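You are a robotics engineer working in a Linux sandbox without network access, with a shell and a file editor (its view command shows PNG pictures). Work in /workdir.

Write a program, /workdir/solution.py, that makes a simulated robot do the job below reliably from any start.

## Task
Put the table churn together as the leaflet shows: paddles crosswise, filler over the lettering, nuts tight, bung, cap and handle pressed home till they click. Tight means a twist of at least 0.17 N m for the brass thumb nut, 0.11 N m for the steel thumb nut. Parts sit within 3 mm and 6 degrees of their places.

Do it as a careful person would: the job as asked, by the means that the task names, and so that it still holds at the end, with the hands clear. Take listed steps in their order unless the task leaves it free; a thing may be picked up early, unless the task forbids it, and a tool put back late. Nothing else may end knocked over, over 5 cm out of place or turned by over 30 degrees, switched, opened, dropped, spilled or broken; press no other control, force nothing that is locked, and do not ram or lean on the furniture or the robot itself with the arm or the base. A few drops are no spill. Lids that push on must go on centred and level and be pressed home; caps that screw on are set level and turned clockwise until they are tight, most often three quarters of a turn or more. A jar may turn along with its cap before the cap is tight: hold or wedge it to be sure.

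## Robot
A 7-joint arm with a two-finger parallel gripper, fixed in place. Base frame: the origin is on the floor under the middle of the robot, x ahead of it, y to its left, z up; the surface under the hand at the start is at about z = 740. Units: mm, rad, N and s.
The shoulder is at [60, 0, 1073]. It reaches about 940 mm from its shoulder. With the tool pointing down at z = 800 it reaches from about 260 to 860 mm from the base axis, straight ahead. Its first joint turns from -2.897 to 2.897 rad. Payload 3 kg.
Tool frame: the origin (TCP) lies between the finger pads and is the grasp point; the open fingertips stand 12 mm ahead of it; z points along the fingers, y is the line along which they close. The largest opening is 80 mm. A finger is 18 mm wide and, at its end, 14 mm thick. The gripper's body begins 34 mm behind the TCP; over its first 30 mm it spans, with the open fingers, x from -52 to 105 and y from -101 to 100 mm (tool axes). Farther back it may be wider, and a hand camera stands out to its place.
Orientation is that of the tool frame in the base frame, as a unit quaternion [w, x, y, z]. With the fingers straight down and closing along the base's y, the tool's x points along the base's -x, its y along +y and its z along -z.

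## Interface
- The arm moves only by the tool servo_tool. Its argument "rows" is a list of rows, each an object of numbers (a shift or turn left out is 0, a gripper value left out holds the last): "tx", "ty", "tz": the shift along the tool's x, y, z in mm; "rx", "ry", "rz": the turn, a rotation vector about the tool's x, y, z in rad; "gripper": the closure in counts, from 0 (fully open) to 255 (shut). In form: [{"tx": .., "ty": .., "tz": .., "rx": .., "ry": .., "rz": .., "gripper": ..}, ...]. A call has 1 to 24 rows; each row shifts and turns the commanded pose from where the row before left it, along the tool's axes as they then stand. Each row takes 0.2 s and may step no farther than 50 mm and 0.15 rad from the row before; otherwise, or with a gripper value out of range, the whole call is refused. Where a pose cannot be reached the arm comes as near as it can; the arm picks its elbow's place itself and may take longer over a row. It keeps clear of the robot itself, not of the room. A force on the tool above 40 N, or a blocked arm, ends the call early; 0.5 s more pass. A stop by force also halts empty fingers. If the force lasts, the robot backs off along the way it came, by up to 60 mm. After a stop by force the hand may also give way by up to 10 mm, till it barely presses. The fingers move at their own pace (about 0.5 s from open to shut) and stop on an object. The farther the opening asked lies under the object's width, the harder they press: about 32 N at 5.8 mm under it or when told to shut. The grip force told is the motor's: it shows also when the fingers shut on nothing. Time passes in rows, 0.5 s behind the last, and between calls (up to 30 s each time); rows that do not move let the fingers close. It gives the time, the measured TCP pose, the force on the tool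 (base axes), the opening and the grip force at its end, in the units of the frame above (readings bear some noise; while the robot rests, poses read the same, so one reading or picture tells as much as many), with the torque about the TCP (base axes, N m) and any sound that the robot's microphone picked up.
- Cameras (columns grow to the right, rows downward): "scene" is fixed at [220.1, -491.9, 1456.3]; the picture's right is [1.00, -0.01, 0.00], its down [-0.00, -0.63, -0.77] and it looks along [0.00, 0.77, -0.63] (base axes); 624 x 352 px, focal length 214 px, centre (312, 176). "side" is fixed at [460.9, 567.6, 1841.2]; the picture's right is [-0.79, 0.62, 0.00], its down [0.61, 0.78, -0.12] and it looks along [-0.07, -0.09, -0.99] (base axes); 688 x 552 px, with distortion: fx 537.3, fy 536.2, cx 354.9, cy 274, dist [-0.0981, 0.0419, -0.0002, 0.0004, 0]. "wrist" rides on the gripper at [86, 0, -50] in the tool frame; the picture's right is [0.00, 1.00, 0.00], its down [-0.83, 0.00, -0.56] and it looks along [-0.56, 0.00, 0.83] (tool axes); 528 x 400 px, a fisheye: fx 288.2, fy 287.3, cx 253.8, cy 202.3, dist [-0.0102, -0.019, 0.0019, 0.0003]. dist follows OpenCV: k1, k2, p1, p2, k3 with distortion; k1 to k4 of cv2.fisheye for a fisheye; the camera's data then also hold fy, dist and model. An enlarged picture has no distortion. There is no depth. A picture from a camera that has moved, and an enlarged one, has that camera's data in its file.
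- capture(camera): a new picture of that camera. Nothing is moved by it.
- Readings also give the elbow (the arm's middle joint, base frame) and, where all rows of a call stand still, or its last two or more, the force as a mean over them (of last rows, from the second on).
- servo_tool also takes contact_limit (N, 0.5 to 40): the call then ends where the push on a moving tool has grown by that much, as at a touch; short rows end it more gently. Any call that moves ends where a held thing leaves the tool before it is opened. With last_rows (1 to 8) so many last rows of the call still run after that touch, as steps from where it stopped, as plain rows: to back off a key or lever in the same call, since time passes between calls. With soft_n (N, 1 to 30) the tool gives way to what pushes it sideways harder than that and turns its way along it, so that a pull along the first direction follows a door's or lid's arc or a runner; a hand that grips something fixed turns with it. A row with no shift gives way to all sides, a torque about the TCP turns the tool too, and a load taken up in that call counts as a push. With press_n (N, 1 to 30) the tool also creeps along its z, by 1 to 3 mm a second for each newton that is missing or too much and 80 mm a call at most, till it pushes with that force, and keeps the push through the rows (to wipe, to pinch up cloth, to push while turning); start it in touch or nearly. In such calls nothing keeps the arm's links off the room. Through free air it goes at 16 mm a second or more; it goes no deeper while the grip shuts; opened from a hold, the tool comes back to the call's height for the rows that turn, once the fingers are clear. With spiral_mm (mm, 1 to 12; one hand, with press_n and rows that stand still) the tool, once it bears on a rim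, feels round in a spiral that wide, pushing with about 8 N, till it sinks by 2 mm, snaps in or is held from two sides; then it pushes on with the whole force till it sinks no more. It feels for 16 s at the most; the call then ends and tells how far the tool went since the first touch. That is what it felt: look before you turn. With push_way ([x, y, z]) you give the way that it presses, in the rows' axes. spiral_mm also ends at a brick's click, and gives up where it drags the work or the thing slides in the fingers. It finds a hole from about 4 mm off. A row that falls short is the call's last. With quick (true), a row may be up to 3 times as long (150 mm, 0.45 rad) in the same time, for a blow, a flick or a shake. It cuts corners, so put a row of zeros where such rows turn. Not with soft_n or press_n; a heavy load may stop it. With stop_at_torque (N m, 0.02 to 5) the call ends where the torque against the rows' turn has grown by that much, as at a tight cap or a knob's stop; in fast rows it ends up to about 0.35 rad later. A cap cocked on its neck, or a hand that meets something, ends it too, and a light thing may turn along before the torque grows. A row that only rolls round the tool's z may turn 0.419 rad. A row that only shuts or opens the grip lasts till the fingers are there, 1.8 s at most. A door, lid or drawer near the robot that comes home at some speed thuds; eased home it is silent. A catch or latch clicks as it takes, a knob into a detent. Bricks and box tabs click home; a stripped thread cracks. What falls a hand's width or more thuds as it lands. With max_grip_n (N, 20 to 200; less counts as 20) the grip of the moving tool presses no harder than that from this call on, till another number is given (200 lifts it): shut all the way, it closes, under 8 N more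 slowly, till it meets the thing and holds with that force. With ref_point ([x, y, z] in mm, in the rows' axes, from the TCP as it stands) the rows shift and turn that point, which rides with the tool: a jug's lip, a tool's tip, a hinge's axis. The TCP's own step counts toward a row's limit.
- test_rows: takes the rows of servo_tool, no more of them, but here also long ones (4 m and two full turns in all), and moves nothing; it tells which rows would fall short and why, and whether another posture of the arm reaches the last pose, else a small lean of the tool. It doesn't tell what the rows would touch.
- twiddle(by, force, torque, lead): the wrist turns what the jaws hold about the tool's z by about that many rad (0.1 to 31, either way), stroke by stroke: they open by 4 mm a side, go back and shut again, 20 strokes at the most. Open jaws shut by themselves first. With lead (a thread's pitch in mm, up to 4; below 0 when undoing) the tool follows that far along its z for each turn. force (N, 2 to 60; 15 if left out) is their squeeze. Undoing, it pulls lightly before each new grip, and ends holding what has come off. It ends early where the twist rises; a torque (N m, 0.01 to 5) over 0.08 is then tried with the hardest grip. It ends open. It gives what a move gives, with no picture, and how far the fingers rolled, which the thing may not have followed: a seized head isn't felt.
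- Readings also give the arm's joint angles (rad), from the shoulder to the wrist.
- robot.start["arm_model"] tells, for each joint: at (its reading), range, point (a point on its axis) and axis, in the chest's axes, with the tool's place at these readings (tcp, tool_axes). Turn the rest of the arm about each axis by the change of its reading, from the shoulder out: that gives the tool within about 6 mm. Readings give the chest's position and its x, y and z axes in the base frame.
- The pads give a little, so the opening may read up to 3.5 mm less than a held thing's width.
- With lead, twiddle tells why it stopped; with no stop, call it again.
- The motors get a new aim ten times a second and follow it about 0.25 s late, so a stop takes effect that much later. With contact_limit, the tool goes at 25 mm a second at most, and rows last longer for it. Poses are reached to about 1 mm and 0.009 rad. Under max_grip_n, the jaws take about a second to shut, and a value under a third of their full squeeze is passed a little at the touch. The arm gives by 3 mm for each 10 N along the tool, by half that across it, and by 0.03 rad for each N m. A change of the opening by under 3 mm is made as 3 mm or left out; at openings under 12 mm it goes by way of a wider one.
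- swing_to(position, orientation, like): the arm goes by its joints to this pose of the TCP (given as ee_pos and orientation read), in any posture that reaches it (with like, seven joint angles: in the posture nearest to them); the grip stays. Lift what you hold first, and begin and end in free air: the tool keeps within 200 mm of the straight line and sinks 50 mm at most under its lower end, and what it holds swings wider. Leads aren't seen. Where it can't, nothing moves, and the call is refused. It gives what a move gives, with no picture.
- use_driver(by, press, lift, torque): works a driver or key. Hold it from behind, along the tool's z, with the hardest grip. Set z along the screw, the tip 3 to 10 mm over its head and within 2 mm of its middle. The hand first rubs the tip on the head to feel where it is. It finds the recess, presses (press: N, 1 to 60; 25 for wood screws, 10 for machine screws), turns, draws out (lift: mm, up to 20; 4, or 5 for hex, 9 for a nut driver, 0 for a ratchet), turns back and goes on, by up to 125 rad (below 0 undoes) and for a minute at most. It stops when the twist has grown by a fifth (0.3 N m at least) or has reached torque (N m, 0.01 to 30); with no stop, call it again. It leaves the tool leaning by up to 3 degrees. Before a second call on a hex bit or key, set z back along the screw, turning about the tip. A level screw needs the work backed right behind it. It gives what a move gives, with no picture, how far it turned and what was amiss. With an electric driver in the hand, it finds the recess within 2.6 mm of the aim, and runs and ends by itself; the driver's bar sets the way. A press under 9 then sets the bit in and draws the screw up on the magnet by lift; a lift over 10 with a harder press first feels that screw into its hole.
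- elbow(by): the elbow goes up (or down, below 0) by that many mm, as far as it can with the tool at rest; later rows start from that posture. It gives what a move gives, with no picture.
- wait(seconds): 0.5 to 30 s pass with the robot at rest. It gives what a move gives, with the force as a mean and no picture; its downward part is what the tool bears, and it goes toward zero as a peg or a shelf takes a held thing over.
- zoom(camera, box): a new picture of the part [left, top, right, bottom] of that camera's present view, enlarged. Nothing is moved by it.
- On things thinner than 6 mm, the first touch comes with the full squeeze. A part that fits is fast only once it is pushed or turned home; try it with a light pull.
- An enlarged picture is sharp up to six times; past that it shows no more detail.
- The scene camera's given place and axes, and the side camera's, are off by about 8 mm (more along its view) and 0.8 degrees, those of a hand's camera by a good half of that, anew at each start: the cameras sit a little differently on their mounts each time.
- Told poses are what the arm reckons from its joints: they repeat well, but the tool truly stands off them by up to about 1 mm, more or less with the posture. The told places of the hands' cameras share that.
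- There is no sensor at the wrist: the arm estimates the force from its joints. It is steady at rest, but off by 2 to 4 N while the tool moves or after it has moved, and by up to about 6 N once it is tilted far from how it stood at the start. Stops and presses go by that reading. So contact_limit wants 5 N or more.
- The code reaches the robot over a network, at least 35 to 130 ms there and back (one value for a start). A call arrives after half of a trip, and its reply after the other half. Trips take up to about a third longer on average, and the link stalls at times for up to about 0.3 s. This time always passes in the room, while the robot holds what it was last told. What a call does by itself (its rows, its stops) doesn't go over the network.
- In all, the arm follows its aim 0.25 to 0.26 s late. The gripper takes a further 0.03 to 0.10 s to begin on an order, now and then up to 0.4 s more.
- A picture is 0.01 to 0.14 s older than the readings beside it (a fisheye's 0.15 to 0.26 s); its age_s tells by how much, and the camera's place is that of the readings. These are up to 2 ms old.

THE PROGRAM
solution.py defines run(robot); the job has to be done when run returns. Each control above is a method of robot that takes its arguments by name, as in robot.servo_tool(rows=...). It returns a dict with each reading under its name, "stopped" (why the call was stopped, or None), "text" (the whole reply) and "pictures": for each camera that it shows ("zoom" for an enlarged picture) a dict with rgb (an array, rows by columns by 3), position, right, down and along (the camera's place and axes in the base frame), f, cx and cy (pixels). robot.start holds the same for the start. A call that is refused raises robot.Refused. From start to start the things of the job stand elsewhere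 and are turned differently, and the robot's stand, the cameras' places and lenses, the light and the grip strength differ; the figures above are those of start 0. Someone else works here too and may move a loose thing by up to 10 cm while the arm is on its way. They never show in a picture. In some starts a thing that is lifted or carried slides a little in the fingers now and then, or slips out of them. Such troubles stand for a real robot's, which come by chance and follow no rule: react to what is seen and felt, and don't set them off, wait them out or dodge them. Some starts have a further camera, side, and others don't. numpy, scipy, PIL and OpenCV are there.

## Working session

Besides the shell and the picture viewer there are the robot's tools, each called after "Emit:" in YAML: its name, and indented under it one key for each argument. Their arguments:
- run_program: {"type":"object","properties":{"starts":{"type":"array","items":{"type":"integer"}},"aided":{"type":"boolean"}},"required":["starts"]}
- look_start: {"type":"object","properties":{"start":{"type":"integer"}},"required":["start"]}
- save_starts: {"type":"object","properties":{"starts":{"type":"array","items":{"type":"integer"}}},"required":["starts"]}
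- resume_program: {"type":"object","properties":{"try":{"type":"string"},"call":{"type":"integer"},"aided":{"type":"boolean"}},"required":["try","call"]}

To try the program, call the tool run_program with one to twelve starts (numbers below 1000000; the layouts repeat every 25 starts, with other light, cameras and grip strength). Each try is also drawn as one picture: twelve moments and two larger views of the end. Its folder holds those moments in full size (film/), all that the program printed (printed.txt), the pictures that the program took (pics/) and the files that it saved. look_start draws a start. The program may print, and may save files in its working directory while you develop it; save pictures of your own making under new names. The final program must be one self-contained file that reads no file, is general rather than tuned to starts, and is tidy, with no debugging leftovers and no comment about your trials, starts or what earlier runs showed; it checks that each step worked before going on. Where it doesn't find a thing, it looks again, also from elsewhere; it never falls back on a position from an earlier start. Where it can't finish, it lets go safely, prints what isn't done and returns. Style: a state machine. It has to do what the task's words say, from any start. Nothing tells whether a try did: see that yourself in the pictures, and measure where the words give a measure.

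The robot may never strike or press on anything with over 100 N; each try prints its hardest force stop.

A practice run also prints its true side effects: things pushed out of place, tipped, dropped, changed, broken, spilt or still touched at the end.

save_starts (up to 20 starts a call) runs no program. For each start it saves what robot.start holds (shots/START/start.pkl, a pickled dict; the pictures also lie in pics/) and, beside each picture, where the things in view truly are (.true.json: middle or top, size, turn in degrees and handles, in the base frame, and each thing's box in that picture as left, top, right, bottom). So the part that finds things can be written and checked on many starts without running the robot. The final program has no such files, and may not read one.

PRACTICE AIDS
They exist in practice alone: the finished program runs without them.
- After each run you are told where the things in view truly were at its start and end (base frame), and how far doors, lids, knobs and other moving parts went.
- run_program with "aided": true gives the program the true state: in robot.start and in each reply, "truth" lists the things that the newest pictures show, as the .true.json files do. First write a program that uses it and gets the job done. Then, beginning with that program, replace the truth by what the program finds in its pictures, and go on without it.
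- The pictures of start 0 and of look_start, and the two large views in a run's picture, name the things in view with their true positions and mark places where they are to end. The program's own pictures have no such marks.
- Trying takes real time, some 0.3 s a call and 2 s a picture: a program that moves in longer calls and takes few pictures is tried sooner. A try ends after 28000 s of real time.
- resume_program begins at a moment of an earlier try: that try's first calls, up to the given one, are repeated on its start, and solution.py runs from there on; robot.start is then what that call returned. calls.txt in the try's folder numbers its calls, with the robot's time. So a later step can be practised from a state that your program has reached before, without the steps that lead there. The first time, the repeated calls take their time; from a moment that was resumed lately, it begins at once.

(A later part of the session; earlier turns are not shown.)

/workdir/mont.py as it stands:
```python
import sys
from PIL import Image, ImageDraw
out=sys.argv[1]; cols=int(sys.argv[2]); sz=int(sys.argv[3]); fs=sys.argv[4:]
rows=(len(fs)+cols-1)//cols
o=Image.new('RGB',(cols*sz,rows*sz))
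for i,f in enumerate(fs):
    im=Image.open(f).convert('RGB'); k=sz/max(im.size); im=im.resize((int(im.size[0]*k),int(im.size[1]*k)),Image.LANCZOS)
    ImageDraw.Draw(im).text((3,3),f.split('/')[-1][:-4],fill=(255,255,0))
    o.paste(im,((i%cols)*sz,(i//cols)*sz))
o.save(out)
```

```bash
cd /workdir; sed -n 261,640p src/p6_job.py
```

```text
            area, centre = len(patch) * TableMap.CELL ** 2, patch.mean(0)
            fitting = [kind for kind in dict.fromkeys(kinds) if 0.55 * kind.area - 200 < area < 4 * kind.area + 1500 * self.surveys ** 2]
            if fitting:
                size = 12 + np.abs(patch - centre).max()
                points = box_round(centre + 0.4 * size * Z, np.array([1, 1, 0.5]) * size)
                view = self.look_at(points, 380, bearing(centre) + 0.8, 0.35, known)
            for kind in fitting:
                frames[row, kind], scores[row, [k is kind for k in kinds]] = recognise(
                    view, kind, patch, self.white, known, self.surveys > 1)
        for row, column in zip(*linear_sum_assignment(scores ** 2, maximize=True)):
            if scores[row, column] > 0.36:
                self.things.append(Thing(kinds[column], frames[row, kinds[column]], kinds[column] is CROCK))
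                self.table.explain(self.things[-1])

    def follow_churn(self):
        """Finds the churn again, wherever within a hand's width it now stands."""
        crock = self.on_churn(CROCK)
        view = self.look_at(box_round(crock.place + RIM * Z, np.array([190, 190, 10])), 380, bearing(crock.place) + 0.8, 0.1)
        if not (self.measure_churn([view]) or self.measure_churn([view], 120, 0.9)):
            raise Trouble('the churn is not found')

    # ------------------------------------------------------------ measuring

    def measure_loose(self, thing, views, reach=7.0):
        """Fits a thing that lies near where it was last seen."""
        kind, others = thing.kind, self.in_the_way(thing)
        if kind is SPINDLE and tilt_of(thing.frame) < 0.5:
            return self.measure_spindle(thing, views, reach)
        spread, middle = freedom(kind, thing.frame), standing(apply(thing.frame, kind.shape.middle), 0)
        starts = [middle @ turn(Z, a) @ inverse(middle) @ thing.frame for a in (spaced(-0.16, 0.16, 0.04) if spread[5] > FIXED else [0])]
        frame, agreed = locate_part(views, kind, starts, reach, spread, others)
        if agreed >= SURE:
            thing.frame = frame
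        return agreed >= SURE

    def measure_spindle(self, spindle, views, reach):
        """Fits the spindle, which leans and turns about its foot in holder or bearing."""
        foot = pose(apply(spindle.frame, (0, 0, 12)))
        upright = standing(spindle.place, yaw_of(spindle.frame))
        shape, others = SPINDLE.shape, self.in_the_way(spindle)
        leans = spaced(-0.07, 0.07, 0.012) if not self.on_churn(LID) else spaced(-0.024, 0.024, 0.012)
        starts = [foot @ pose(axes=rotation((a, b, 0))) @ inverse(foot) @ spun(upright, c)
                  for a in leans for b in leans for c in SPINDLE.turns(24)]
        frame, agreed = locate(views, shape, starts, 1.0, (1, 1, 0.5, 0.05, 0.05, 1.0), others, count=5, pivot=foot)
        if agreed >= SURE:
            spindle.frame = frame
        return agreed >= SURE

    def measure_wheel(self, views):
        """Fits the wheel, which turns on its post."""
        wheel = self.on_churn(WHEEL)
        starts = [spun(wheel.frame, a) for a in around(60)]
        frame, agreed = locate_part(views, WHEEL, starts, 1.0, (0.6, 0.6, 0.6, 0.01, 0.01, 1.0), self.in_the_way(wheel))
        if agreed >= SURE:
            wheel.frame = frame
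        return agreed >= SURE

    def measure_held(self):
        """Fits the part between the fingers."""
        kind, tool = self.part.kind, self.arm.tool
        view = self.arm.look(outline(kind.shape, tool @ self.held, 5))
        tool = view.tool
        prior = tool @ self.held
        starts = [tool @ turn(Y, a) @ self.held for a in (0, -0.06, 0.06, -0.14, 0.14)]
        spin = 0.1 if kind.symmetry else FIXED
        frame, agreed = locate([view], kind.shape, starts, 3.0, (0.6, 0.6, 1.0, 0.015, 0.05, spin), (),
                               (tool[:3, 1], tool[:3, 2]), pivot=tool, prior=prior)
        if agreed >= SURE:
            self.held = inverse(tool) @ frame
        return agreed >= SURE

    def measure_churn(self, views, reach=6.0, swing=0.08):
        """Fits the churn by its lid or crock and moves all that is mounted along with it."""
        body = self.on_churn(LID) or self.on_churn(CROCK)
        starts = [spun(body.frame, a) for a in spaced(-swing, swing, 0.04)]
        frame, agreed = locate(views, body.kind.shape, starts, reach, (FREE, FREE, 1.0, 0.002, 0.002, 1.0), self.in_the_way(body))
        if agreed < SURE:
            return False
        change = frame @ inverse(body.frame)
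        for thing in self.things:
            if thing.mounted:
                thing.frame = change @ thing.frame
        return True

    # ------------------------------------------------------------ states

    def survey(self):
        """Maps the table and finds each thing that is not known or no longer where it was."""
        views = self.sweep(0.13 * (self.surveys % 3))
        self.surveys += 1
        if not self.calibrated:
            self.pads = pad_view(views)
            calibrate_on_pads(self.pads)
        self.table = TableMap(views, self.white)
        if self.on_churn(CROCK):
            self.follow_churn()
        gone = [t for t in self.things if not t.mounted and self.table.cover(t.cloud).mean() < 0.6]
        self.things = [t for t in self.things if t not in gone]
        for thing in self.things:
            self.table.explain(thing)
        patches = self.table.patches()
        patches += [footprint(t) for t in gone if not self.table.cover(t.cloud).any()]
        for large in (True, False):
            self.identify(sorted([p for p in patches if (len(p) > 1000) == large], key=lambda p: bearing(p[0]), reverse=large))
        self.scenery = self.table.scenery()
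        if SPINDLE in self.missing() and HOLDER not in self.missing():
            self.things.append(Thing(SPINDLE, shifted(next(t for t in self.things if t.kind is HOLDER).frame, 4.3 * Z)))
        if self.missing():
            raise Trouble(f'not found: {", ".join(kind.name for kind in self.missing())}')
        return State.FIND if self.calibrated else State.STUDY_CROCK

    def study_crock(self):
        """Calibrates the camera on the fingers and the crock, and finds the side with the lettering."""
        arm, crock = self.arm, self.on_churn(CROCK)
        near = yaw_of(crock.frame) + QUARTER
        near += np.pi * (abs(wrapped(near - bearing(crock.place))) > QUARTER)
        points = outline(CROCK.shape, crock.frame, 8)
        views = [self.look_at(points, 255, near + a, slant) for a, slant in ((0, 0.9), (1.9, 0.6), (-1.9, 0.1))]
        starts = [spun(crock.frame, a) for a in np.linspace(-0.1, 0.1, 5)]
        frame, _ = locate(views[-1:], CROCK.shape, starts, 14, others=self.in_the_way(crock))
        crock.frame, agreed = calibrate(views, self.pads, CROCK.shape, frame)
        if agreed < SURE:
            raise Trouble('the crock is not where it was seen')
        sides = [crock.frame, spun(crock.frame, np.pi)]
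        blue = [max([share for view in views if (share := lettering(view, side, self.in_the_way(crock))) is not None],
                    default=None) for side in sides]
        print('   calib', round(agreed, 2), arm.mount[:3, 3].round(2), departure(arm.mount, arm.told_mount, arm.told_mount)[3:].round(4), crock.place.round(1), blue)
        if blue == [None, None]:
            raise Trouble("the crock's sides are not seen")
        crock.frame = sides[np.argmax([0.03 if share is None else share for share in blue])]
        self.calibrated = True
        return State.NEXT_STEP

    def next_step(self):
        if self.index == len(STEPS):
            return State.FINISH
        self.attempts = 0
        return State.FIND

    def find(self):
        loose = [t for t in self.things if t.kind is self.step.kind and not t.mounted]
        self.part = min(loose, key=lambda t: distance_out(t.place))
        self.grasp = self.direct_grasp(self.part.frame)
        return State.RESTAGE if self.grasp is None else State.PICK

    def take(self):
        """Looks at the part from over the grasp, grips it and lifts it."""
        part, arm, (tool, width) = self.part, self.arm, (self.grasp.tool, self.grasp.width)
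        relative = inverse(part.frame) @ tool
        arm.grip(width + PLAY)
        self.go(shifted(backed_off(tool, 25), (HOVER - 25) * Z))
        if not self.measure_loose(part, [arm.look(outline(part.kind.shape, part.frame, 10))]):
            raise Trouble('the part is not where it was seen')
        tool = part.frame @ relative
        if part.kind is not SPINDLE:
            tool[2, 3] = self.grasp.tool[2, 3]
        arm.move(backed_off(tool, 25), rest=1)
        arm.move(tool, speed=8)
        held = inverse(arm.tool) @ part.frame
        arm.grip(0)
        if not -4 < arm.opening - width < 1.5:
            raise Trouble(f'the fingers closed to {arm.opening} mm')
        self.held = held
        arm.move(shifted(arm.tool, 30 * (part.frame[:3, 2] if part.kind is SPINDLE else Z)), speed=8, rest=1)

    def restage(self):
        """Sets the part down again, nearer to upright or in easier reach."""
        arm, part = self.arm, self.part
        self.grasp, end = self.plan_restaging()
        self.take()
        self.go(shifted(end @ inverse(self.held), 30 * Z))
        if not self.measure_held():
            raise Trouble('the part is not seen between the fingers')
        if part.kind.symmetry == 0:
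            end = end @ turn(Z, yaw_of(inverse(end) @ arm.tool @ self.held))
        tool = end @ inverse(self.held)
        arm.move(shifted(tool, max(8, 5 - height_over_table(tool, arm.opening)) * Z), speed=10)
        arm.feel(shifted(tool, -6 * Z), 5)
        arm.move(shifted(arm.tool, 1.2 * Z), rest=2)
        self.let_go()
        part.frame = settled(part.kind, part.frame)
        arm.move(backed_off(arm.tool, 25), speed=8, rest=0)
        arm.move(shifted(arm.tool, 30 * Z), rest=0)
        return State.FIND

    def pick(self):
        self.take()
        return State.MOUNT

    def sight(self, tool):
        """Measures the held part and its seat from both sides of the pose from which it will go on."""
        step, arm, views = self.step, self.arm, []
        base = self.on_churn(step.base)
        peg = apply(base.frame, (*step.seat[:2], step.entry))
        body = self.on_churn(LID) or self.on_churn(CROCK)
        height = peg[2] + 18 - (tool @ self.held)[2, 3]
        if step.kind is SPINDLE:
            height += 95
        back, aside = (75, 50) if step.kind is LID else (0, 30)
        stands = [shifted(tool, height * Z + tool[:3, :3] @ (-back, side * aside, 0)) for side in (-1, 1)]
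        stands.sort(key=lambda stand: gap(stand, arm.tool)[0])
        for stand in stands:
            while clearance(stand, arm.opening, self.cloud(), self.load()) < 13:
                stand = shifted(stand, 5 * Z)
            self.go(drawn_in(stand, FULL_STRETCH))
            if views and not self.measure_held():
                raise Trouble('the part is not seen between the fingers')
            top = apply(body.frame, (0, 0, RIM if body.kind is CROCK else BAR_TOP))
            views.append(arm.look(np.vstack([box_round(peg, 22), box_round(top, (50, 50, 5))]), (step.kind.shape, self.held)))
        if not self.measure_churn(views):
            raise Trouble('the churn is not where it was seen')
        if step.base is SPINDLE and not self.measure_spindle(base, views, 3):
            raise Trouble('the spindle is not seen')
        if step.base is WHEEL and not self.measure_wheel(views):
            raise Trouble('the wheel is not seen')
        return views

    def way_in(self, views):
        """The part's poses from just over its peg or hole to where the fingers leave it."""
        step, now = self.step, self.arm.tool @ self.held
        seat = min(self.seats(), key=lambda frame: gap(frame, now)[1])
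        if not step.kind.symmetry or step.kind in (SPINDLE, WHEEL):
            seat = standing(seat[:3, 3], yaw_of(now))
        rise = (step.entry - step.seat[2]) * Z
        if step.kind is BRASS_NUT:
            lid = [(LID.shape, self.on_churn(LID).frame)]
            seat = shifted(fit(views, STUD, shifted(seat, rise), (0.6, 0.6, FIXED, FIXED, FIXED, FIXED), lid)[0], -rise)
        first, last = shifted(seat, rise + 3 * Z), shifted(seat, step.proud * Z)
        if step.base is not SPINDLE:
            return [first, last]
        return [standing(apply(self.on_churn(SPINDLE).frame, z * Z), yaw_of(seat))
                for z in (SPINDLE_LENGTH + 3, step.seat[2] + step.proud)]

    def insert(self, last):
        """Feels down to that pose; where the hand bears too high, it feels round for the hole."""
        arm, beyond = self.arm, (self.step.finish is not Finish.SLIDE) * 5
        for _ in range(3):
            arm.feel(shifted(last, -beyond * Z))
            if arm.tool[2, 3] - last[2, 3] < 3:
                return
            arm.call('servo_tool', rows=[{}] * 3, press_n=8.0, spiral_mm=4.0, push_way=(-arm.tool[2, :3]).tolist())
            if arm.tool[2, 3] - last[2, 3] < 3:
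                return
            last = pose((*arm.tool[:2, 3], last[2, 3]), last[:3, :3])
        raise Trouble('the part does not go on')

    def mount(self):
        step, arm, part = self.step, self.arm, self.part
        tools = self.mounting_poses(self.held)
        if not tools:
            raise Trouble('the seat is out of reach')
        first, last = self.way_in(self.sight(tools[0].tool))
        seat = shifted(last, -step.proud * Z)
        first, last = first @ inverse(self.held), last @ inverse(self.held)
        arm.move(shifted(first, max(arm.tool[2, 3] - first[2, 3], 10) * Z), rest=1)
        arm.move(shifted(first, 6 * Z), speed=12)
        arm.move(first, speed=4)
        self.insert(last)
        print('   proud', ((arm.tool @ self.held)[:3, 3] - seat[:3, 3]).round(1))
        self.let_go()
        part.frame, part.mounted = seat, True
        return State.SECURE

    def let_go(self):
        self.part.frame = self.arm.tool @ self.held
        self.held = None
        self.arm.grip(self.grasp.width + PLAY)

    def stroke(self, nut):
        """The tool poses along the longest clockwise turn that the open fingers can make round the nut."""
        height = max(nut.place[2] + 4.5, self.on_churn(LID).place[2] + BAR_TOP + 4) + TIPS
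        cloud, runs = self.cloud(nut), [[]]
        for twist in np.arange(3.3, -1.8, -0.1):
            tool = pointing_down((*nut.place[:2], height), bearing(nut.place) + twist)
            free = in_reach(tool) and clearance(tool, nut.kind.width + 14, cloud) > 3
            runs.append(runs[-1][-20:] + [tool] if free else [])
        best = max(runs, key=lambda run: 30 * len(run) - sum(self.awkwardness(tool) for tool in run) / 10)
        if len(best) < 4:
            raise Trouble('there is no room to turn the nut')
        return best

    def screw(self, nut, torque, turns):
        """Turns the nut by so many turns at most, and tells whether the twist rose to the torque."""
        arm, tools = self.arm, self.stroke(nut)
        sweep, start = 0.1 * (len(tools) - 1), tools[0]
        inward = self.on_churn(LID).place - nut.place
        entry = max(tools, key=lambda tool: abs(tool[:3, 1] @ inward)) if nut.kind is BRASS_NUT else start
        arm.grip(nut.kind.width + 10)
        self.go(shifted(entry, 30 * Z))
        arm.move(entry, speed=8)
        if nut.kind is BRASS_NUT:
            if not arm.feel(shifted(entry, -8 * Z), 5):
                raise Trouble("the lid's bar is not felt")
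            start = shifted(start, (arm.tool[2, 3] + 1.2 - start[2, 3]) * Z)
            arm.move(pose(start[:3, 3], entry[:3, :3]))
        tight = False
        for _ in range(round(2 * np.pi * turns / sweep)):
            arm.follow(straight(arm.tool, start), rest=1)
            stopped = arm.call('twiddle', by=sweep, force=25.0, torque=torque, lead=0.05)['stopped']
            tight = 'torque asked' in (stopped or '')
            if stopped and not tight:
                raise Trouble(f'the nut was not turned: {stopped}')
            if tight:
                break
        arm.move(shifted(arm.tool, 30 * Z), speed=10, rest=0)
        return tight

    def press(self, part):
        """Pushes on the part's top with the shut fingertips, and tells whether it clicked."""
        arm, top = self.arm, apply(part.frame, part.kind.shape.high[2] * Z) + TIPS * Z
        tools = self.ranked([pointing_down(top, a) for a in around(24)], -PLAY, self.cloud(part))
        if not tools:
            raise Trouble('there is no room to press the part')
        tool = tools[0].tool
        self.go(shifted(tool, 25 * Z))
        arm.grip(0)
        arm.move(shifted(tool, 14 * Z), speed=8)
        arm.feel(shifted(tool, -5 * Z), 5)
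        for force in (10.0, 15.0, 20.0, 25.0, 30.0):
            reply = arm.call('servo_tool', rows=[{}] * 10, press_n=force)
            print('   press', round(arm.tool[2, 3] - tool[2, 3], 1))
        arm.move(shifted(tool, 20 * Z), speed=6)

    def secure(self):
        step, arm, part = self.step, self.arm, self.part
        arm.move(shifted(arm.tool, (step.entry - step.seat[2] - step.proud + 25) * Z), speed=10, rest=0)
        if step.finish is Finish.PRESS:
            self.press(part)
        if step.finish is Finish.RUN_DOWN:
            self.screw(part, 0.06, step.proud - 1.1)
        if step.finish is Finish.TIGHTEN:
            for nut in [part] + [t for t in self.resting(part) if t.kind is part.kind]:
                if not self.screw(nut, step.torque + 0.06, 9):
                    raise Trouble('the nut does not get tight')
        return State.CHECK

    def check(self):
        part, shape = self.part, self.part.kind.shape
        others = self.in_the_way(part)
        points = outline(shape, part.frame, 14)
        slant = 0.35 if self.on_churn(LID) is None else 0.6
        yaw = yaw_of(self.arm.tool @ DOWN)
        views = [self.look_at(points, 150 + 1.3 * np.ptp(points, axis=0).max(), yaw + a, slant) for a in (0, 1.0)]
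        frame, agreed = locate(views, shape, [shifted(part.frame, h * Z) for h in (0, 2, 4, -2)], 3,
                               (2, 2, 3, 0.02, 0.02, 0.3 if part.kind.symmetry else FIXED), others)
        print('   check', (frame[:3, 3] - part.place).round(1))
        self.index += 1
        return State.NEXT_STEP

    def recover(self):
        """Gets the hand clear, then tries again with the part in hand or looks for it anew."""
        arm = self.arm
        self.attempts += 1
        if self.attempts > 7:
            return State.FINISH
        arm.call('wait', seconds=1.5)
        holding = self.held is not None and abs(arm.opening - self.grasp.width) < 5
        if not holding:
            self.held = None
            arm.grip(max(arm.opening, self.grasp.width if self.grasp else 0) + PLAY)
        arm.move(drawn_in(shifted(arm.tool, np.clip(TABLE + 240 - arm.tool[2, 3], 0, 90) * Z), FULL_STRETCH), speed=10, rest=0)
        if holding:
            return State.MOUNT
        if self.part in self.things and not self.part.mounted:
            self.things.remove(self.part)
        return State.SURVEY

    def finish(self):
        return State.END


def run(robot):
    Job(robot).run()
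```

```bash
cd /workdir/dev; ls; cat build.py ed.py dbg.py; cat falls.py; ls ../runs ../shots
```

```text
base0.py
build.py
cheat.py
corr5.npy
corr5_bak.npy
dbg.py
e1.py
e2.py
e3.py
e4.py
e5.py
ed.py
falls.py
lay.py
lib.py
m1.py
m10.py
m11.py
m2.py
m3.py
m4.py
m5.py
m6.py
m7.py
m8.py
m9.py
meas_lib.py
mount0.npy
mount_009_start0.npy
mount_009_start8.npy
plan.py
qs.py
real.py
t1.py
t2.py
t3.py
t4.py
t5.py
tu1.py
tu2.py
tune.py
views.py
x1.py
x2.py
x3.py
x4.py
x5.py
x6.py
# build.py [extra files] [resume=RUN:STEP:STATE[:k]] [stop=STEP:STATE]
import glob,sys,pickle,base64
src=''.join(open(f).read() for f in sorted(glob.glob('/workdir/src/p[0-9]_*.py'))).rstrip()+'\n'
for extra in sys.argv[1:]:
    if extra.startswith('resume='):
        run,step,state,*k=extra[7:].split(':'); run=glob.glob(f'/workdir/runs/{run}*')[0]
        m=[m for m in pickle.load(open(run+'/log.pkl','rb'))['marks'] if (m['step'],m['state'])==(int(step),state)][int(k[0]) if k else 0]
        src+=f"\nRESUME=({m['n']},{state!r},{base64.b64encode(m['blob'])!r})\n"; print('resume',run.split('/')[-1],'call',m['n'])
    elif extra.startswith('stop='):
        step,state=extra[5:].split(':'); src+=f"\nSTOP=({step},{state!r})\n"
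    else: src+='\n\n'+open('/workdir/dev/'+extra).read()
open('/workdir/solution.py','w').write(src); compile(src,'solution.py','exec'); print(len(src.splitlines()),'lines')
def sub(f,a,b):
    f=f if '/' in f else __import__('glob').glob(f'/workdir/src/{f}_*.py')[0]
    s=open(f).read(); assert s.count(a)==1,(f,s.count(a),a); open(f,'w').write(s.replace(a,b))
def between(f,a,b,new):
    f=f if '/' in f else __import__('glob').glob(f'/workdir/src/{f}_*.py')[0]
    s=open(f).read(); assert s.count(a)==1,(f,s.count(a),a); i=s.index(a); j=s.index(b,i+1) if b else len(s); open(f,'w').write(s[:i]+new+s[j:])
# ---- debugging harness (never part of the final program)
import zlib, pickle, sys, time, base64, traceback
KINDS={k.name:k for k in list(globals().values()) if isinstance(k,Kind)}
SHAPES={id(k.shape):n for n,k in KINDS.items()}; SHAPES[id(STUD)]='stud'
NAMES={'churn crock':'crock','churn spindle':'spindle','churn paddle':'paddle','paddle collar':'collar','churn lid':'lid','churn pinion':'pinion','crank wheel':'wheel','brass thumb nut':'brass nut','spindle cap':'cap','steel thumb nut':'steel nut','crank handle':'handle','filler bung':'bung','spindle holder':'spindle holder'}
QUIET=False; T0=time.time()
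class Spy:
    def __init__(s,robot,n0=0):
        s.r=robot; s.Refused=robot.Refused; s.start=robot.start; s.n=n0; s.truth=[]; s.views={}; s.fits=[]; s.marks=[]; s.q=[]
    def __getattr__(s,name):
        f=getattr(s.r,name)
        def g(**k):
            r=f(**k); s.n+=1
            if 'truth' in r: s.truth=r['truth'] if isinstance(r['truth'],list) else r['truth']['things']
            if 'ee_pos' in r:
                odd={a:b for a,b in k.items() if a!='rows'}; grip=[x['gripper'] for x in k.get('rows',[]) if 'gripper' in x]
                extra={a:b for a,b in r.items() if a not in ('stopped','text','time_s','ee_pos','orientation','wrist_force','moment','grip_width','grasp_force','joint angles','elbow','chest position','chest axes','pictures','truth',"joints allow a turn about the tool's z of") and 'mean' not in a and not a.startswith('stopped') and not (name=='elbow' and a.startswith('out of'))}
                s.q.append((s.n,name,r['ee_pos'],r['joint angles'],r['elbow'],r['time_s']))
                if name=='twiddle' and not r['stopped']: return r
                if name=='swing_to': odd={'q':r['joint angles']}
                if name=='elbow': odd={'by':round(k['by']),'q':r['joint angles']}
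                if QUIET is not None and (r['stopped'] or not QUIET) and (odd or grip or r['stopped'] or extra) and not (name=='elbow' or list(odd)==['contact_limit'] and not r['stopped'] and not extra):
                    print(f'   #{s.n} {name} {odd or ""} {grip or ""} p={r["ee_pos"]} F={r["wrist_force"]} M={r["moment"]} w={r["grip_width"]} {extra or ""} {(r["stopped"] or "").replace("the force on the tool changed by as much as was asked; the commanded pose now lies on the row's line, as far along as the tool got","TOUCH")[:300]}')
            return r
        return g
def brief(T): return f'{T[:3,3].round(2)} yaw {np.degrees(yaw_of(T)):.1f} tilt {np.degrees(tilt_of(T)):.1f}'
def name_of(shape): return SHAPES.get(id(shape),'other')
def overlay(view,shape,T,others,text,name):
    im=np.uint8(view.image).copy(); P,uv,n=view.edges(shape,T,others)
    if len(P):
        off,st=view.nearest_edges(uv,n,3)
        for p,o,s in zip(uv,off,st): cv2.circle(im,tuple(np.int32(p*16)),16,(0,90,255) if abs(o)<1.5 and s>.3 else (255,0,255),-1,cv2.LINE_AA,4)
    cv2.putText(im,text,(4,20),0,.6,(0,0,0),4); cv2.putText(im,text,(4,20),0,.6,(255,255,0),1); cv2.imwrite(name,im[...,::-1],[cv2.IMWRITE_JPEG_QUALITY,85])
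_look,_locate=Arm.look,locate
def look_(self,points=None,load=None):
    v=_look(self,points,load); v.n=SPY.n; v.truth=SPY.truth
    SPY.views[v.n]=dict(f=v.focal,c=v.centre,tool=v.tool,w=self.opening,truth=SPY.truth,mount=v.mount.copy(),load=load and (name_of(load[0]),load[1])); return v
Arm.look=look_
LOUD=[True]
def locate(views,shape,starts,reach,spread=ON_TABLE,others=(),*a,**k):
    t=time.process_time(); T,s=_locate(views,shape,starts,reach,spread,others,*a,**k)
    if LOUD[0] and not isinstance(views[0].n,str):
        print(f'   fit#{views[0].n} {name_of(shape)} {s:.2f} {brief(T)} ({time.process_time()-t:.1f}s)')
        SPY.fits.append(dict(views=[v.n for v in views],shape=name_of(shape),starts=starts,reach=reach,spread=spread,others=[(name_of(x),y) for x,y in others],a=a,k=k,T=T,s=s,mount=views[0].mount.copy()))
        for v in views[:2]: overlay(v,shape,T,others,f'{v.n} {name_of(shape)} {s:.2f}',f'f{v.n:04d}_{name_of(shape).split()[0]}.jpg')
    return T,s
_held=Job.measure_held
def held_(self,*a):
    was=self.held; ok=_held(self,*a); print('   held',ok,brief(DOWN@self.held),'rot',rotation_vector((self.held@inverse(was))[:3,:3]).round(3),'moved',(self.held[:3,3]-was[:3,3]).round(2)); return ok
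Job.measure_held=held_
_rec=recognise
def recognise(view,kind,patch,white,others,*a):
    LOUD[0]=False; t=time.process_time(); T,s=_rec(view,kind,patch,white,others,*a); LOUD[0]=True
    if T is None: return T,s
    P=apply(T,kind.shape.patch); tint=tints(np.median(view.colours(view.project(P)[None])[0],0),white)
    REC.setdefault(view.n,[view,len(patch)*4,patch.mean(0),[]])[3].append((s,kind,T,tint,time.process_time()-t)); return T,s
REC={}
_ident=Job.identify
def ident_(self,*a):
    REC.clear(); _ident(self,*a)
    for n,(v,A,c,L) in REC.items():
        L.sort(key=lambda x:-x[0]); tr=[t for t in v.truth if t['name'] in NAMES]; tr=min(tr,key=lambda t:np.linalg.norm(c[:2]-t['centre'][:2])) if tr else None
        if self.surveys>1 or L[0][0]<.5 or len(L)>1 and L[1][0]>L[0][0]-.15 or tr and NAMES[tr['name']]!=L[0][1].name: print(f'   patch#{n} A={A} {c[:2].round()}',tr and (tr['name'],round(np.linalg.norm(c[:2]-tr['centre'][:2]))),L[0][3].round(2),' '.join(f'{k.name}={s:.2f}/t{tilt_of(T):.1f}' for s,k,T,*_ in L[:3]),f'{sum(x[4] for x in L):.1f}s')
        overlay(v,L[0][1].shape,L[0][2],(),f'{n} {L[0][1].name} {L[0][0]:.2f}',f'p{n:04d}.jpg')
    cv2.imwrite(f'map{SPY.n:04d}.png',255-255*self.table.covered[::-1])
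Job.identify=ident_
def freeze(job):
    d={k:v for k,v in job.__dict__.items() if k not in ('arm','things','part','pads','table','scenery')}
    d['grasp']=job.grasp and (job.grasp.tool,job.grasp.width,job.grasp.cost)
    d['tablez']=None if job.table is None else zlib.compress(job.table.covered.tobytes())
    return dict(d=d,things=[(t.kind.name,t.frame.tolist(),t.mounted) for t in job.things],part=job.things.index(job.part) if job.part in job.things else None,mount=job.arm.mount.tolist(),told=job.arm.told_mount.tolist(),tool=job.arm.tool.tolist(),opening=job.arm.opening,lens={k:(v if k!='rgb' else None) for k,v in job.arm.lens.items()})
def thaw(robot,st):
    job=Job.__new__(Job); arm=job.arm=Arm.__new__(Arm); arm.robot=robot; arm.lens=dict(st['lens'],rgb=np.zeros((400,528,3))); arm.mount=np.array(st['mount']); arm.told_mount=np.array(st['told']); arm.tool=np.array(st['tool']); arm.opening=st['opening']; arm.reply={'joint angles':[0]*7}
    job.surveys=1; job.calibrated=True; job.__dict__.update(st['d']); job.things=[Thing(KINDS[n],np.array(f),m) for n,f,m in st['things']]; job.part=None if st['part'] is None else job.things[st['part']]
    job.grasp=job.grasp and Grasp(*job.grasp)
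    job.pads=None; job.table=None; job.scenery=np.zeros((0,3))
    if job.__dict__.pop('tablez'):
        job.table=TableMap.__new__(TableMap); job.table.covered=np.frombuffer(zlib.decompress(st['d']['tablez']),np.uint8).reshape(1100,1100).copy(); job.scenery=job.table.scenery()
    return job
def truth_frame(t):
    kind=KINDS[NAMES[t['name']]]; c=np.array(t['centre']); yaw=np.radians(t['yaw'])
    if kind is HANDLE: F=standing(c,yaw)@turn(Y,-np.radians(t['tilt'])); return shifted(F,-21*F[:3,2])
    return standing((c[0],c[1],744.5 if kind is SPINDLE else TABLE),yaw)
def cheat_survey(self):
    seen={}
    for cam in ('side','scene'):
        SPY.capture(camera=cam)
        for t in SPY.truth: seen[(t['name'],tuple(t['centre']))]=t
    self.things=[Thing(KINDS[NAMES[t['name']]],truth_frame(t),t['name']=='churn crock') for t in seen.values() if t['name'] in NAMES]
    return State.STUDY_CROCK
def wrap_state(name):
    f=getattr(Job,name)
    def g(self):
        (name in ('next_step','find') or print(f'== {name} [{self.step.name}] call {SPY.n} t={SPY.q[-1][5] if SPY.q else 0:.0f} wall={time.time()-T0:.0f}')); SPY.marks.append(dict(n=SPY.n,state=name,step=self.index,blob=pickle.dumps(freeze(self))))
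        if STOP and (self.index,name)==STOP: return State.END
        return f(self)
    setattr(Job,name,g)
RESUME=None; STOP=None
def run(robot):
    global SPY
    for s in State:
        if hasattr(Job,s.name.lower()): wrap_state(s.name.lower())
    try:
        if RESUME:
            n,state,blob=RESUME; SPY=Spy(robot,n); job=thaw(SPY,pickle.loads(base64.b64decode(blob))); job.run(State[state.upper()])
        else:
            SPY=Spy(robot); job=Job(SPY); job.run()
    except Exception: print(traceback.format_exc()[-1500:])
    pickle.dump(dict(views=SPY.views,fits=SPY.fits,marks=SPY.marks,q=SPY.q),open('log.pkl','wb'))
from real import *
rng=np.random.default_rng(int(sys.argv[2]) if len(sys.argv)>2 else 0)
for i,step in enumerate(STEPS):
    for att in step.kind.falls:
        J=load(sys.argv[1]); J.index=i
        for J.index in range(i):
            p=[t for t in J.things if t.kind is J.step.kind and not t.mounted][0]; p.frame=J.seats()[0]; p.mounted=True
        J.index=i; J.part=p=[t for t in J.things if t.kind is step.kind and not t.mounted][0]
        sp=J.free_spots(); R=resting_poses(p.kind,sp[rng.integers(len(sp))],*att); p.frame=R[rng.integers(len(R))]; out=[]; t=time.time()
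        for k in range(5):
            g=J.direct_grasp(p.frame)
            if g: out.append(f'ok {tilt_of(g.tool@DOWN):.1f}'); break
            try: g,F=J.plan_restaging()
            except Trouble: out.append('FAIL'); break
            tool=F@inverse(p.frame)@g.tool; ln=lambda t:np.degrees(np.arcsin(-t[2,0])).round()
            out.append(f'w{g.width} {ln(g.tool):.0f}>{ln(tool):.0f} t{tilt_of(F):.2f}'); p.frame=settled(p.kind,F)
        print(step.name,np.round(att,2),out,f'{time.time()-t:.0f}s',flush=True)
../runs:
003_start0
004_start0
005_start0
006_start0
007_start0
008_start0
009_start0
009_start8
010_start0
011_start0
012_start0
013_start0
014_start0
015_start0
016_start0
017_start0
018_start0
019_start0
020_start0
021_start0
022_start0
023_start0

../shots:
0
1
10
11
12
13
14
15
16
17
18
19
2
20
21
22
23
24
3
4
5
6
7
8
9
```

```bash
cd /workdir; ls runs/023_start0 | head -40; ls runs/023_start0/film; tail -40 runs/023_start0/printed.txt | cut -c1-260; ls pics | head -50; cat dev/real.py
```

```text
calls.txt
f0338_lid.jpg
f0340_lid.jpg
f0344_brass.jpg
f0351_lid.jpg
f0353_brass.jpg
f0354_lid.jpg
f0403_brass.jpg
f0405_brass.jpg
f0409_brass.jpg
f0418_lid.jpg
f0420_brass.jpg
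f0421_lid.jpg
f0491_brass.jpg
f0493_brass.jpg
f0498_bung.jpg
f0507_lid.jpg
f0510_bung.jpg
f0511_lid.jpg
f0531_bung.jpg
f0534_bung.jpg
f0538_pinion.jpg
f0572_lid.jpg
f0579_pinion.jpg
f0586_lid.jpg
f0586_spindle.jpg
f0588_pinion.jpg
f0589_lid.jpg
f0589_spindle.jpg
f0599_pinion.jpg
f0601_pinion.jpg
f0605_cap.jpg
f0612_lid.jpg
f0612_spindle.jpg
f0614_cap.jpg
f0615_lid.jpg
f0615_spindle.jpg
f0634_cap.jpg
f0636_cap.jpg
f0640_wheel.jpg
00_519s.png
01_578s.png
02_642s.png
03_717s.png
04_800s.png
05_895s.png
06_993s.png
07_1111s.png
08_1235s.png
09_1371s.png
10_1522s.png
11_1672s.png
   press 1.9
== check [cap] call 631 t=1620 wall=1573
   fit#634 cap 0.73 [515.13 508.03 888.11] yaw -22.4 tilt 0.6 (0.3s)
   check [ 0.  -0.2  0.7]
== pick [wheel] call 636 t=1627 wall=1582
   #637 servo_tool  [163] p=[530.6, 487.1, 1014.5] F=[-0.5, -0.9, 0.0] M=[0.05, -0.14, -0.01] w=29.0  
   fit#640 wheel 0.59 [510.14 284.75 740.12] yaw -121.9 tilt 0.0 (0.2s)
   #643 servo_tool  [255] p=[509.6, 284.4, 761.7] F=[0.6, 0.0, -0.2] M=[0.05, -0.15, -0.09] w=18.3  
== mount [wheel] call 644 t=1643 wall=1596
wheel: the seat is out of reach
== recover [wheel] call 644 t=1643 wall=1596
   #645 wait {'seconds': 1.5}  p=[510.4, 284.2, 791.9] F=[1.4, 0.0, -3.7] M=[-0.01, -0.03, -0.16] w=18.3  
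== mount [wheel] call 646 t=1648 wall=1604
wheel: the seat is out of reach
== recover [wheel] call 646 t=1648 wall=1604
   #647 wait {'seconds': 1.5}  p=[510.1, 284.5, 881.9] F=[1.2, 0.2, -3.2] M=[-0.1, 0.0, -0.01] w=18.3  
== mount [wheel] call 648 t=1654 wall=1611
wheel: the seat is out of reach
== recover [wheel] call 648 t=1654 wall=1611
   #649 wait {'seconds': 1.5}  p=[509.8, 284.9, 971.7] F=[1.1, -1.1, -3.8] M=[0.05, -0.02, -0.03] w=18.3  
== mount [wheel] call 650 t=1657 wall=1617
wheel: the seat is out of reach
== recover [wheel] call 650 t=1657 wall=1617
   #651 wait {'seconds': 1.5}  p=[510.3, 284.8, 980.4] F=[2.1, -0.1, -3.3] M=[0.02, 0.01, -0.21] w=18.3  
== mount [wheel] call 652 t=1661 wall=1622
wheel: the seat is out of reach
== recover [wheel] call 652 t=1661 wall=1622
   #653 wait {'seconds': 1.5}  p=[510.3, 284.8, 980.4] F=[2.1, 0.0, -3.2] M=[0.01, 0.01, -0.22] w=18.3  
== mount [wheel] call 654 t=1664 wall=1626
wheel: the seat is out of reach
== recover [wheel] call 654 t=1664 wall=1627
   #655 wait {'seconds': 1.5}  p=[510.3, 284.8, 980.4] F=[2.1, 0.0, -3.3] M=[0.02, 0.0, -0.21] w=18.3  
== mount [wheel] call 656 t=1668 wall=1632
wheel: the seat is out of reach
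== recover [wheel] call 656 t=1668 wall=1632
   #657 wait {'seconds': 1.5}  p=[510.3, 284.8, 980.4] F=[2.0, 0.0, -3.4] M=[0.01, 0.0, -0.21] w=18.3  
== mount [wheel] call 658 t=1672 wall=1637
wheel: the seat is out of reach
== recover [wheel] call 658 t=1672 wall=1637
== finish [wheel] call 658 t=1672 wall=1637
all_side.png
leaf0.png
leaf1.png
m.png
m1.png
m2.png
m3.png
from lib import *
import zlib
KINDS={k.name:k for k in list(globals().values()) if isinstance(k,Kind)}
def load(run,step=0,state='next_step',k=0):
    run=glob.glob(f'/workdir/runs/{run}*')[0]
    m=[m for m in pickle.load(open(run+'/log.pkl','rb'))['marks'] if (m['step'],m['state'])==(step,state)][k]; st=pickle.loads(m['blob'])
    J=Job.__new__(Job); J.__dict__.update(st['d']); J.things=[Thing(KINDS[n],np.array(f),m) for n,f,m in st['things']]; J.part=None if st['part'] is None else J.things[st['part']]
    arm=J.arm=Arm.__new__(Arm); arm.mount=np.array(st['mount']); arm.tool=np.array(st['tool']); arm.opening=st['opening']
    J.table=TableMap.__new__(TableMap); J.table.covered=np.frombuffer(zlib.decompress(st['d']['tablez']),np.uint8).reshape(1100,1100).copy(); J.scenery=J.table.scenery(); return J
def dry(J):
    out=[]
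    for J.index,step in enumerate(STEPS):
        loose=[t for t in J.things if t.kind is step.kind and not t.mounted]
        if not loose: out.append(f'NO {step.name}'); break
        J.part=p=min(loose,key=lambda t:distance_out(t.place))
        for k in range(4):
            g=J.direct_grasp(p.frame)
            if g: break
            t=time.time()
            try: g,F=J.plan_restaging()
            except Trouble: out.append(f'FAIL {step.name} r={distance_out(p.place):.0f} grasps={len(J.leaning_grasps(p.frame))} spots={len(J.free_spots())} mountable={bool(J.mounting_poses(DOWN@pose((-step.kind.grip[0],0,-step.kind.grip[1]))))}'); break
            tool=F@inverse(p.frame)@g.tool; ln=lambda t:np.degrees(np.arcsin(-t[2,0])).round()
            out.append(f'{step.name} r={distance_out(p.place):.0f} w{g.width} {ln(g.tool):.0f}/{to_polar(g.tool)[3]:.1f}>{ln(tool):.0f}/{to_polar(tool)[3]:.1f} t{tilt_of(F):.1f}')
            p.frame=settled(p.kind,F)
        p.frame=J.seats()[0]; p.mounted=True
    return out
def picture(J):
    im=np.dstack([255-120*J.table.covered]*3).astype(np.uint8); M=J.table
    for p in J.scenery: cv2.circle(im,tuple(np.int32(M.cells(p))),1,(int(p[2]-740)%256,0,0),-1)
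    for t in J.things:
        for c in np.int32(M.cells(t.cloud)): im[c[1],c[0]]=(0,0,255)
    return im[::-1][:750,400:].copy()
if __name__=='__main__':
    ims=[]
    for r in sys.argv[1:]: J=load(r); ims.append(picture(J)); print(r,dry(J),flush=True)
    save('../pics/m.png',ims,min(len(ims),3))
```

View /workdir/start0/pics/000_side.png

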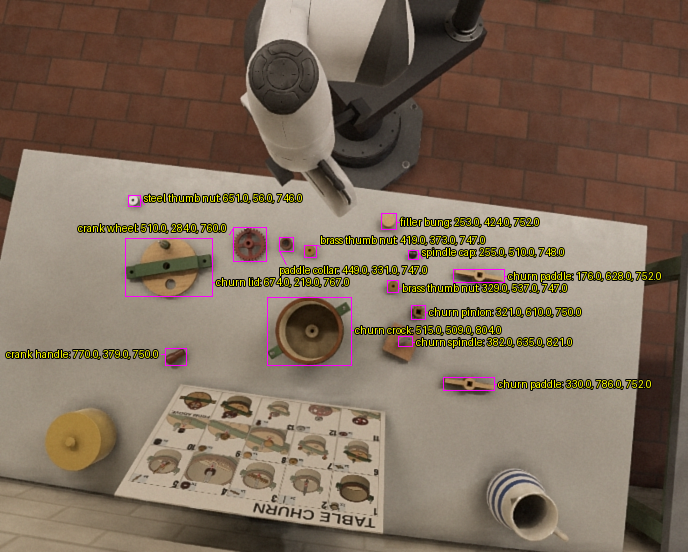

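View /workdir/pics/leaf1.png

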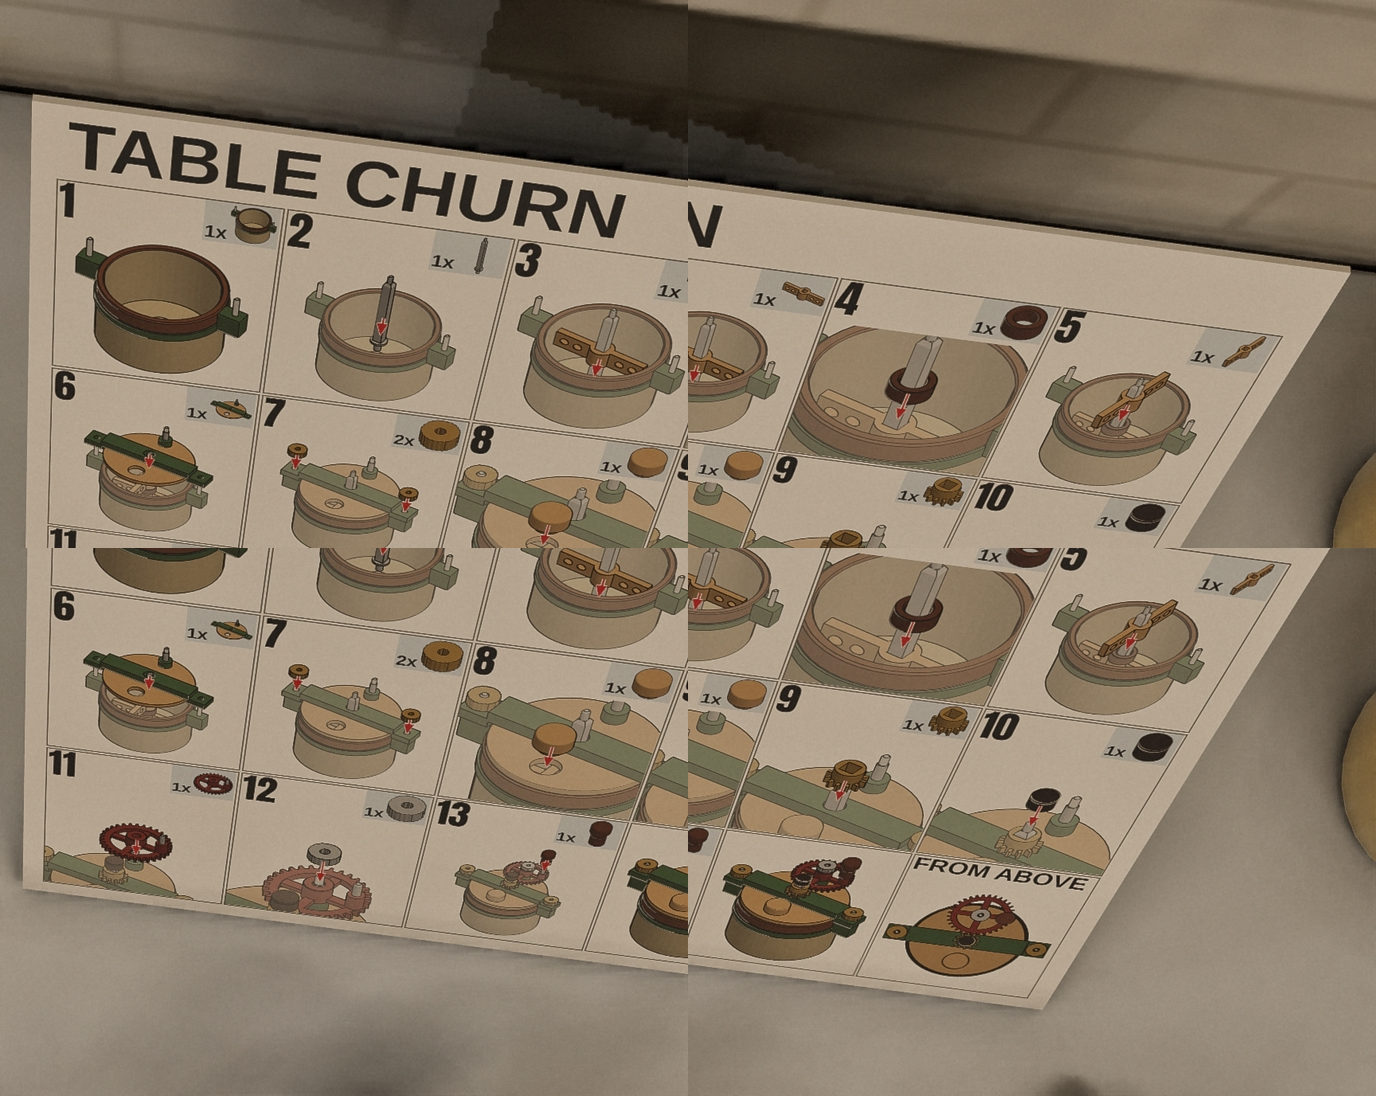

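```bash
cd /workdir; cat dev/lib.py; python3 mont.py pics/m.png 3 500 runs/023_start0/f0640_wheel.jpg runs/023_start0/f0634_cap.jpg runs/023_start0/f0636_cap.jpg
```

```text
import glob,pickle,sys,time,json
for f in sorted(glob.glob('/workdir/src/p[0-9]_*.py')): exec(compile(open(f).read(),f,'exec'))
def draw(view,items,k=1.5,others=()):
    im=cv2.resize(np.uint8(view.image),None,fx=k,fy=k,interpolation=cv2.INTER_CUBIC)
    for sh,T in items:
        P,uv,n=view.edges(sh,T,others)
        if not len(P): continue
        off,st=view.nearest_edges(uv,n,3)
        for p,o,s in zip(uv,off,st): cv2.circle(im,tuple(np.int32(((p+.5)*k-.5)*16)),int(16*1.3),(0,90,255) if abs(o)<1.5 and s>.3 else (255,0,255),-1,cv2.LINE_AA,4)
    return im
def save(name,ims,cols,sz=None):
    if sz: ims=[cv2.resize(i,(sz,int(sz*i.shape[0]/i.shape[1])),interpolation=cv2.INTER_AREA) for i in ims]
    ims=list(ims)
    while len(ims)%cols: ims.append(np.zeros_like(ims[0]))
    cv2.imwrite(name,np.vstack([np.hstack(ims[i:i+cols]) for i in range(0,len(ims),cols)])[...,::-1])
def label(im,t): cv2.putText(im,t,(4,22),0,.7,(0,0,0),4); cv2.putText(im,t,(4,22),0,.7,(255,255,0),1); return im
NOM=pose((86,0,-50),squared_up(np.array([[0,1,0],[-.8269,0,-.5624],[-.5624,0,.8269]]).T))
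def axes_of(pic):
    u,_,vt=np.linalg.svd(np.array([pic['right'],pic['down'],pic['along']],float).T); return u@vt
def oldviews(run,mount):
    L=pickle.load(open(f'/workdir/runs/{run}/log.pkl','rb'))
    return [View(e['pic'],pose(e['p'],axes_of(e['pic'])@NOM[:3,:3].T),e['w'],mount) for e in L]
def newviews(run):
    D=pickle.load(open(f'/workdir/runs/{run}/log.pkl','rb')); mount=D['mount'].copy()
    V=[View(e['pic'],e['tool'],e['w'],mount) for e in D['log']]
    for v,e in zip(V,D['log']): v.tag=e['tag']; v.truth=e.get('truth',[])
    return V
def truths(V):
    T={}
    for v in V:
        for t in v.truth: T[(t['name'],tuple(t['centre']))]=t
    return list(T.values())
def tframe(t): return standing((*t['centre'][:2],740),np.radians(t['yaw']))
```

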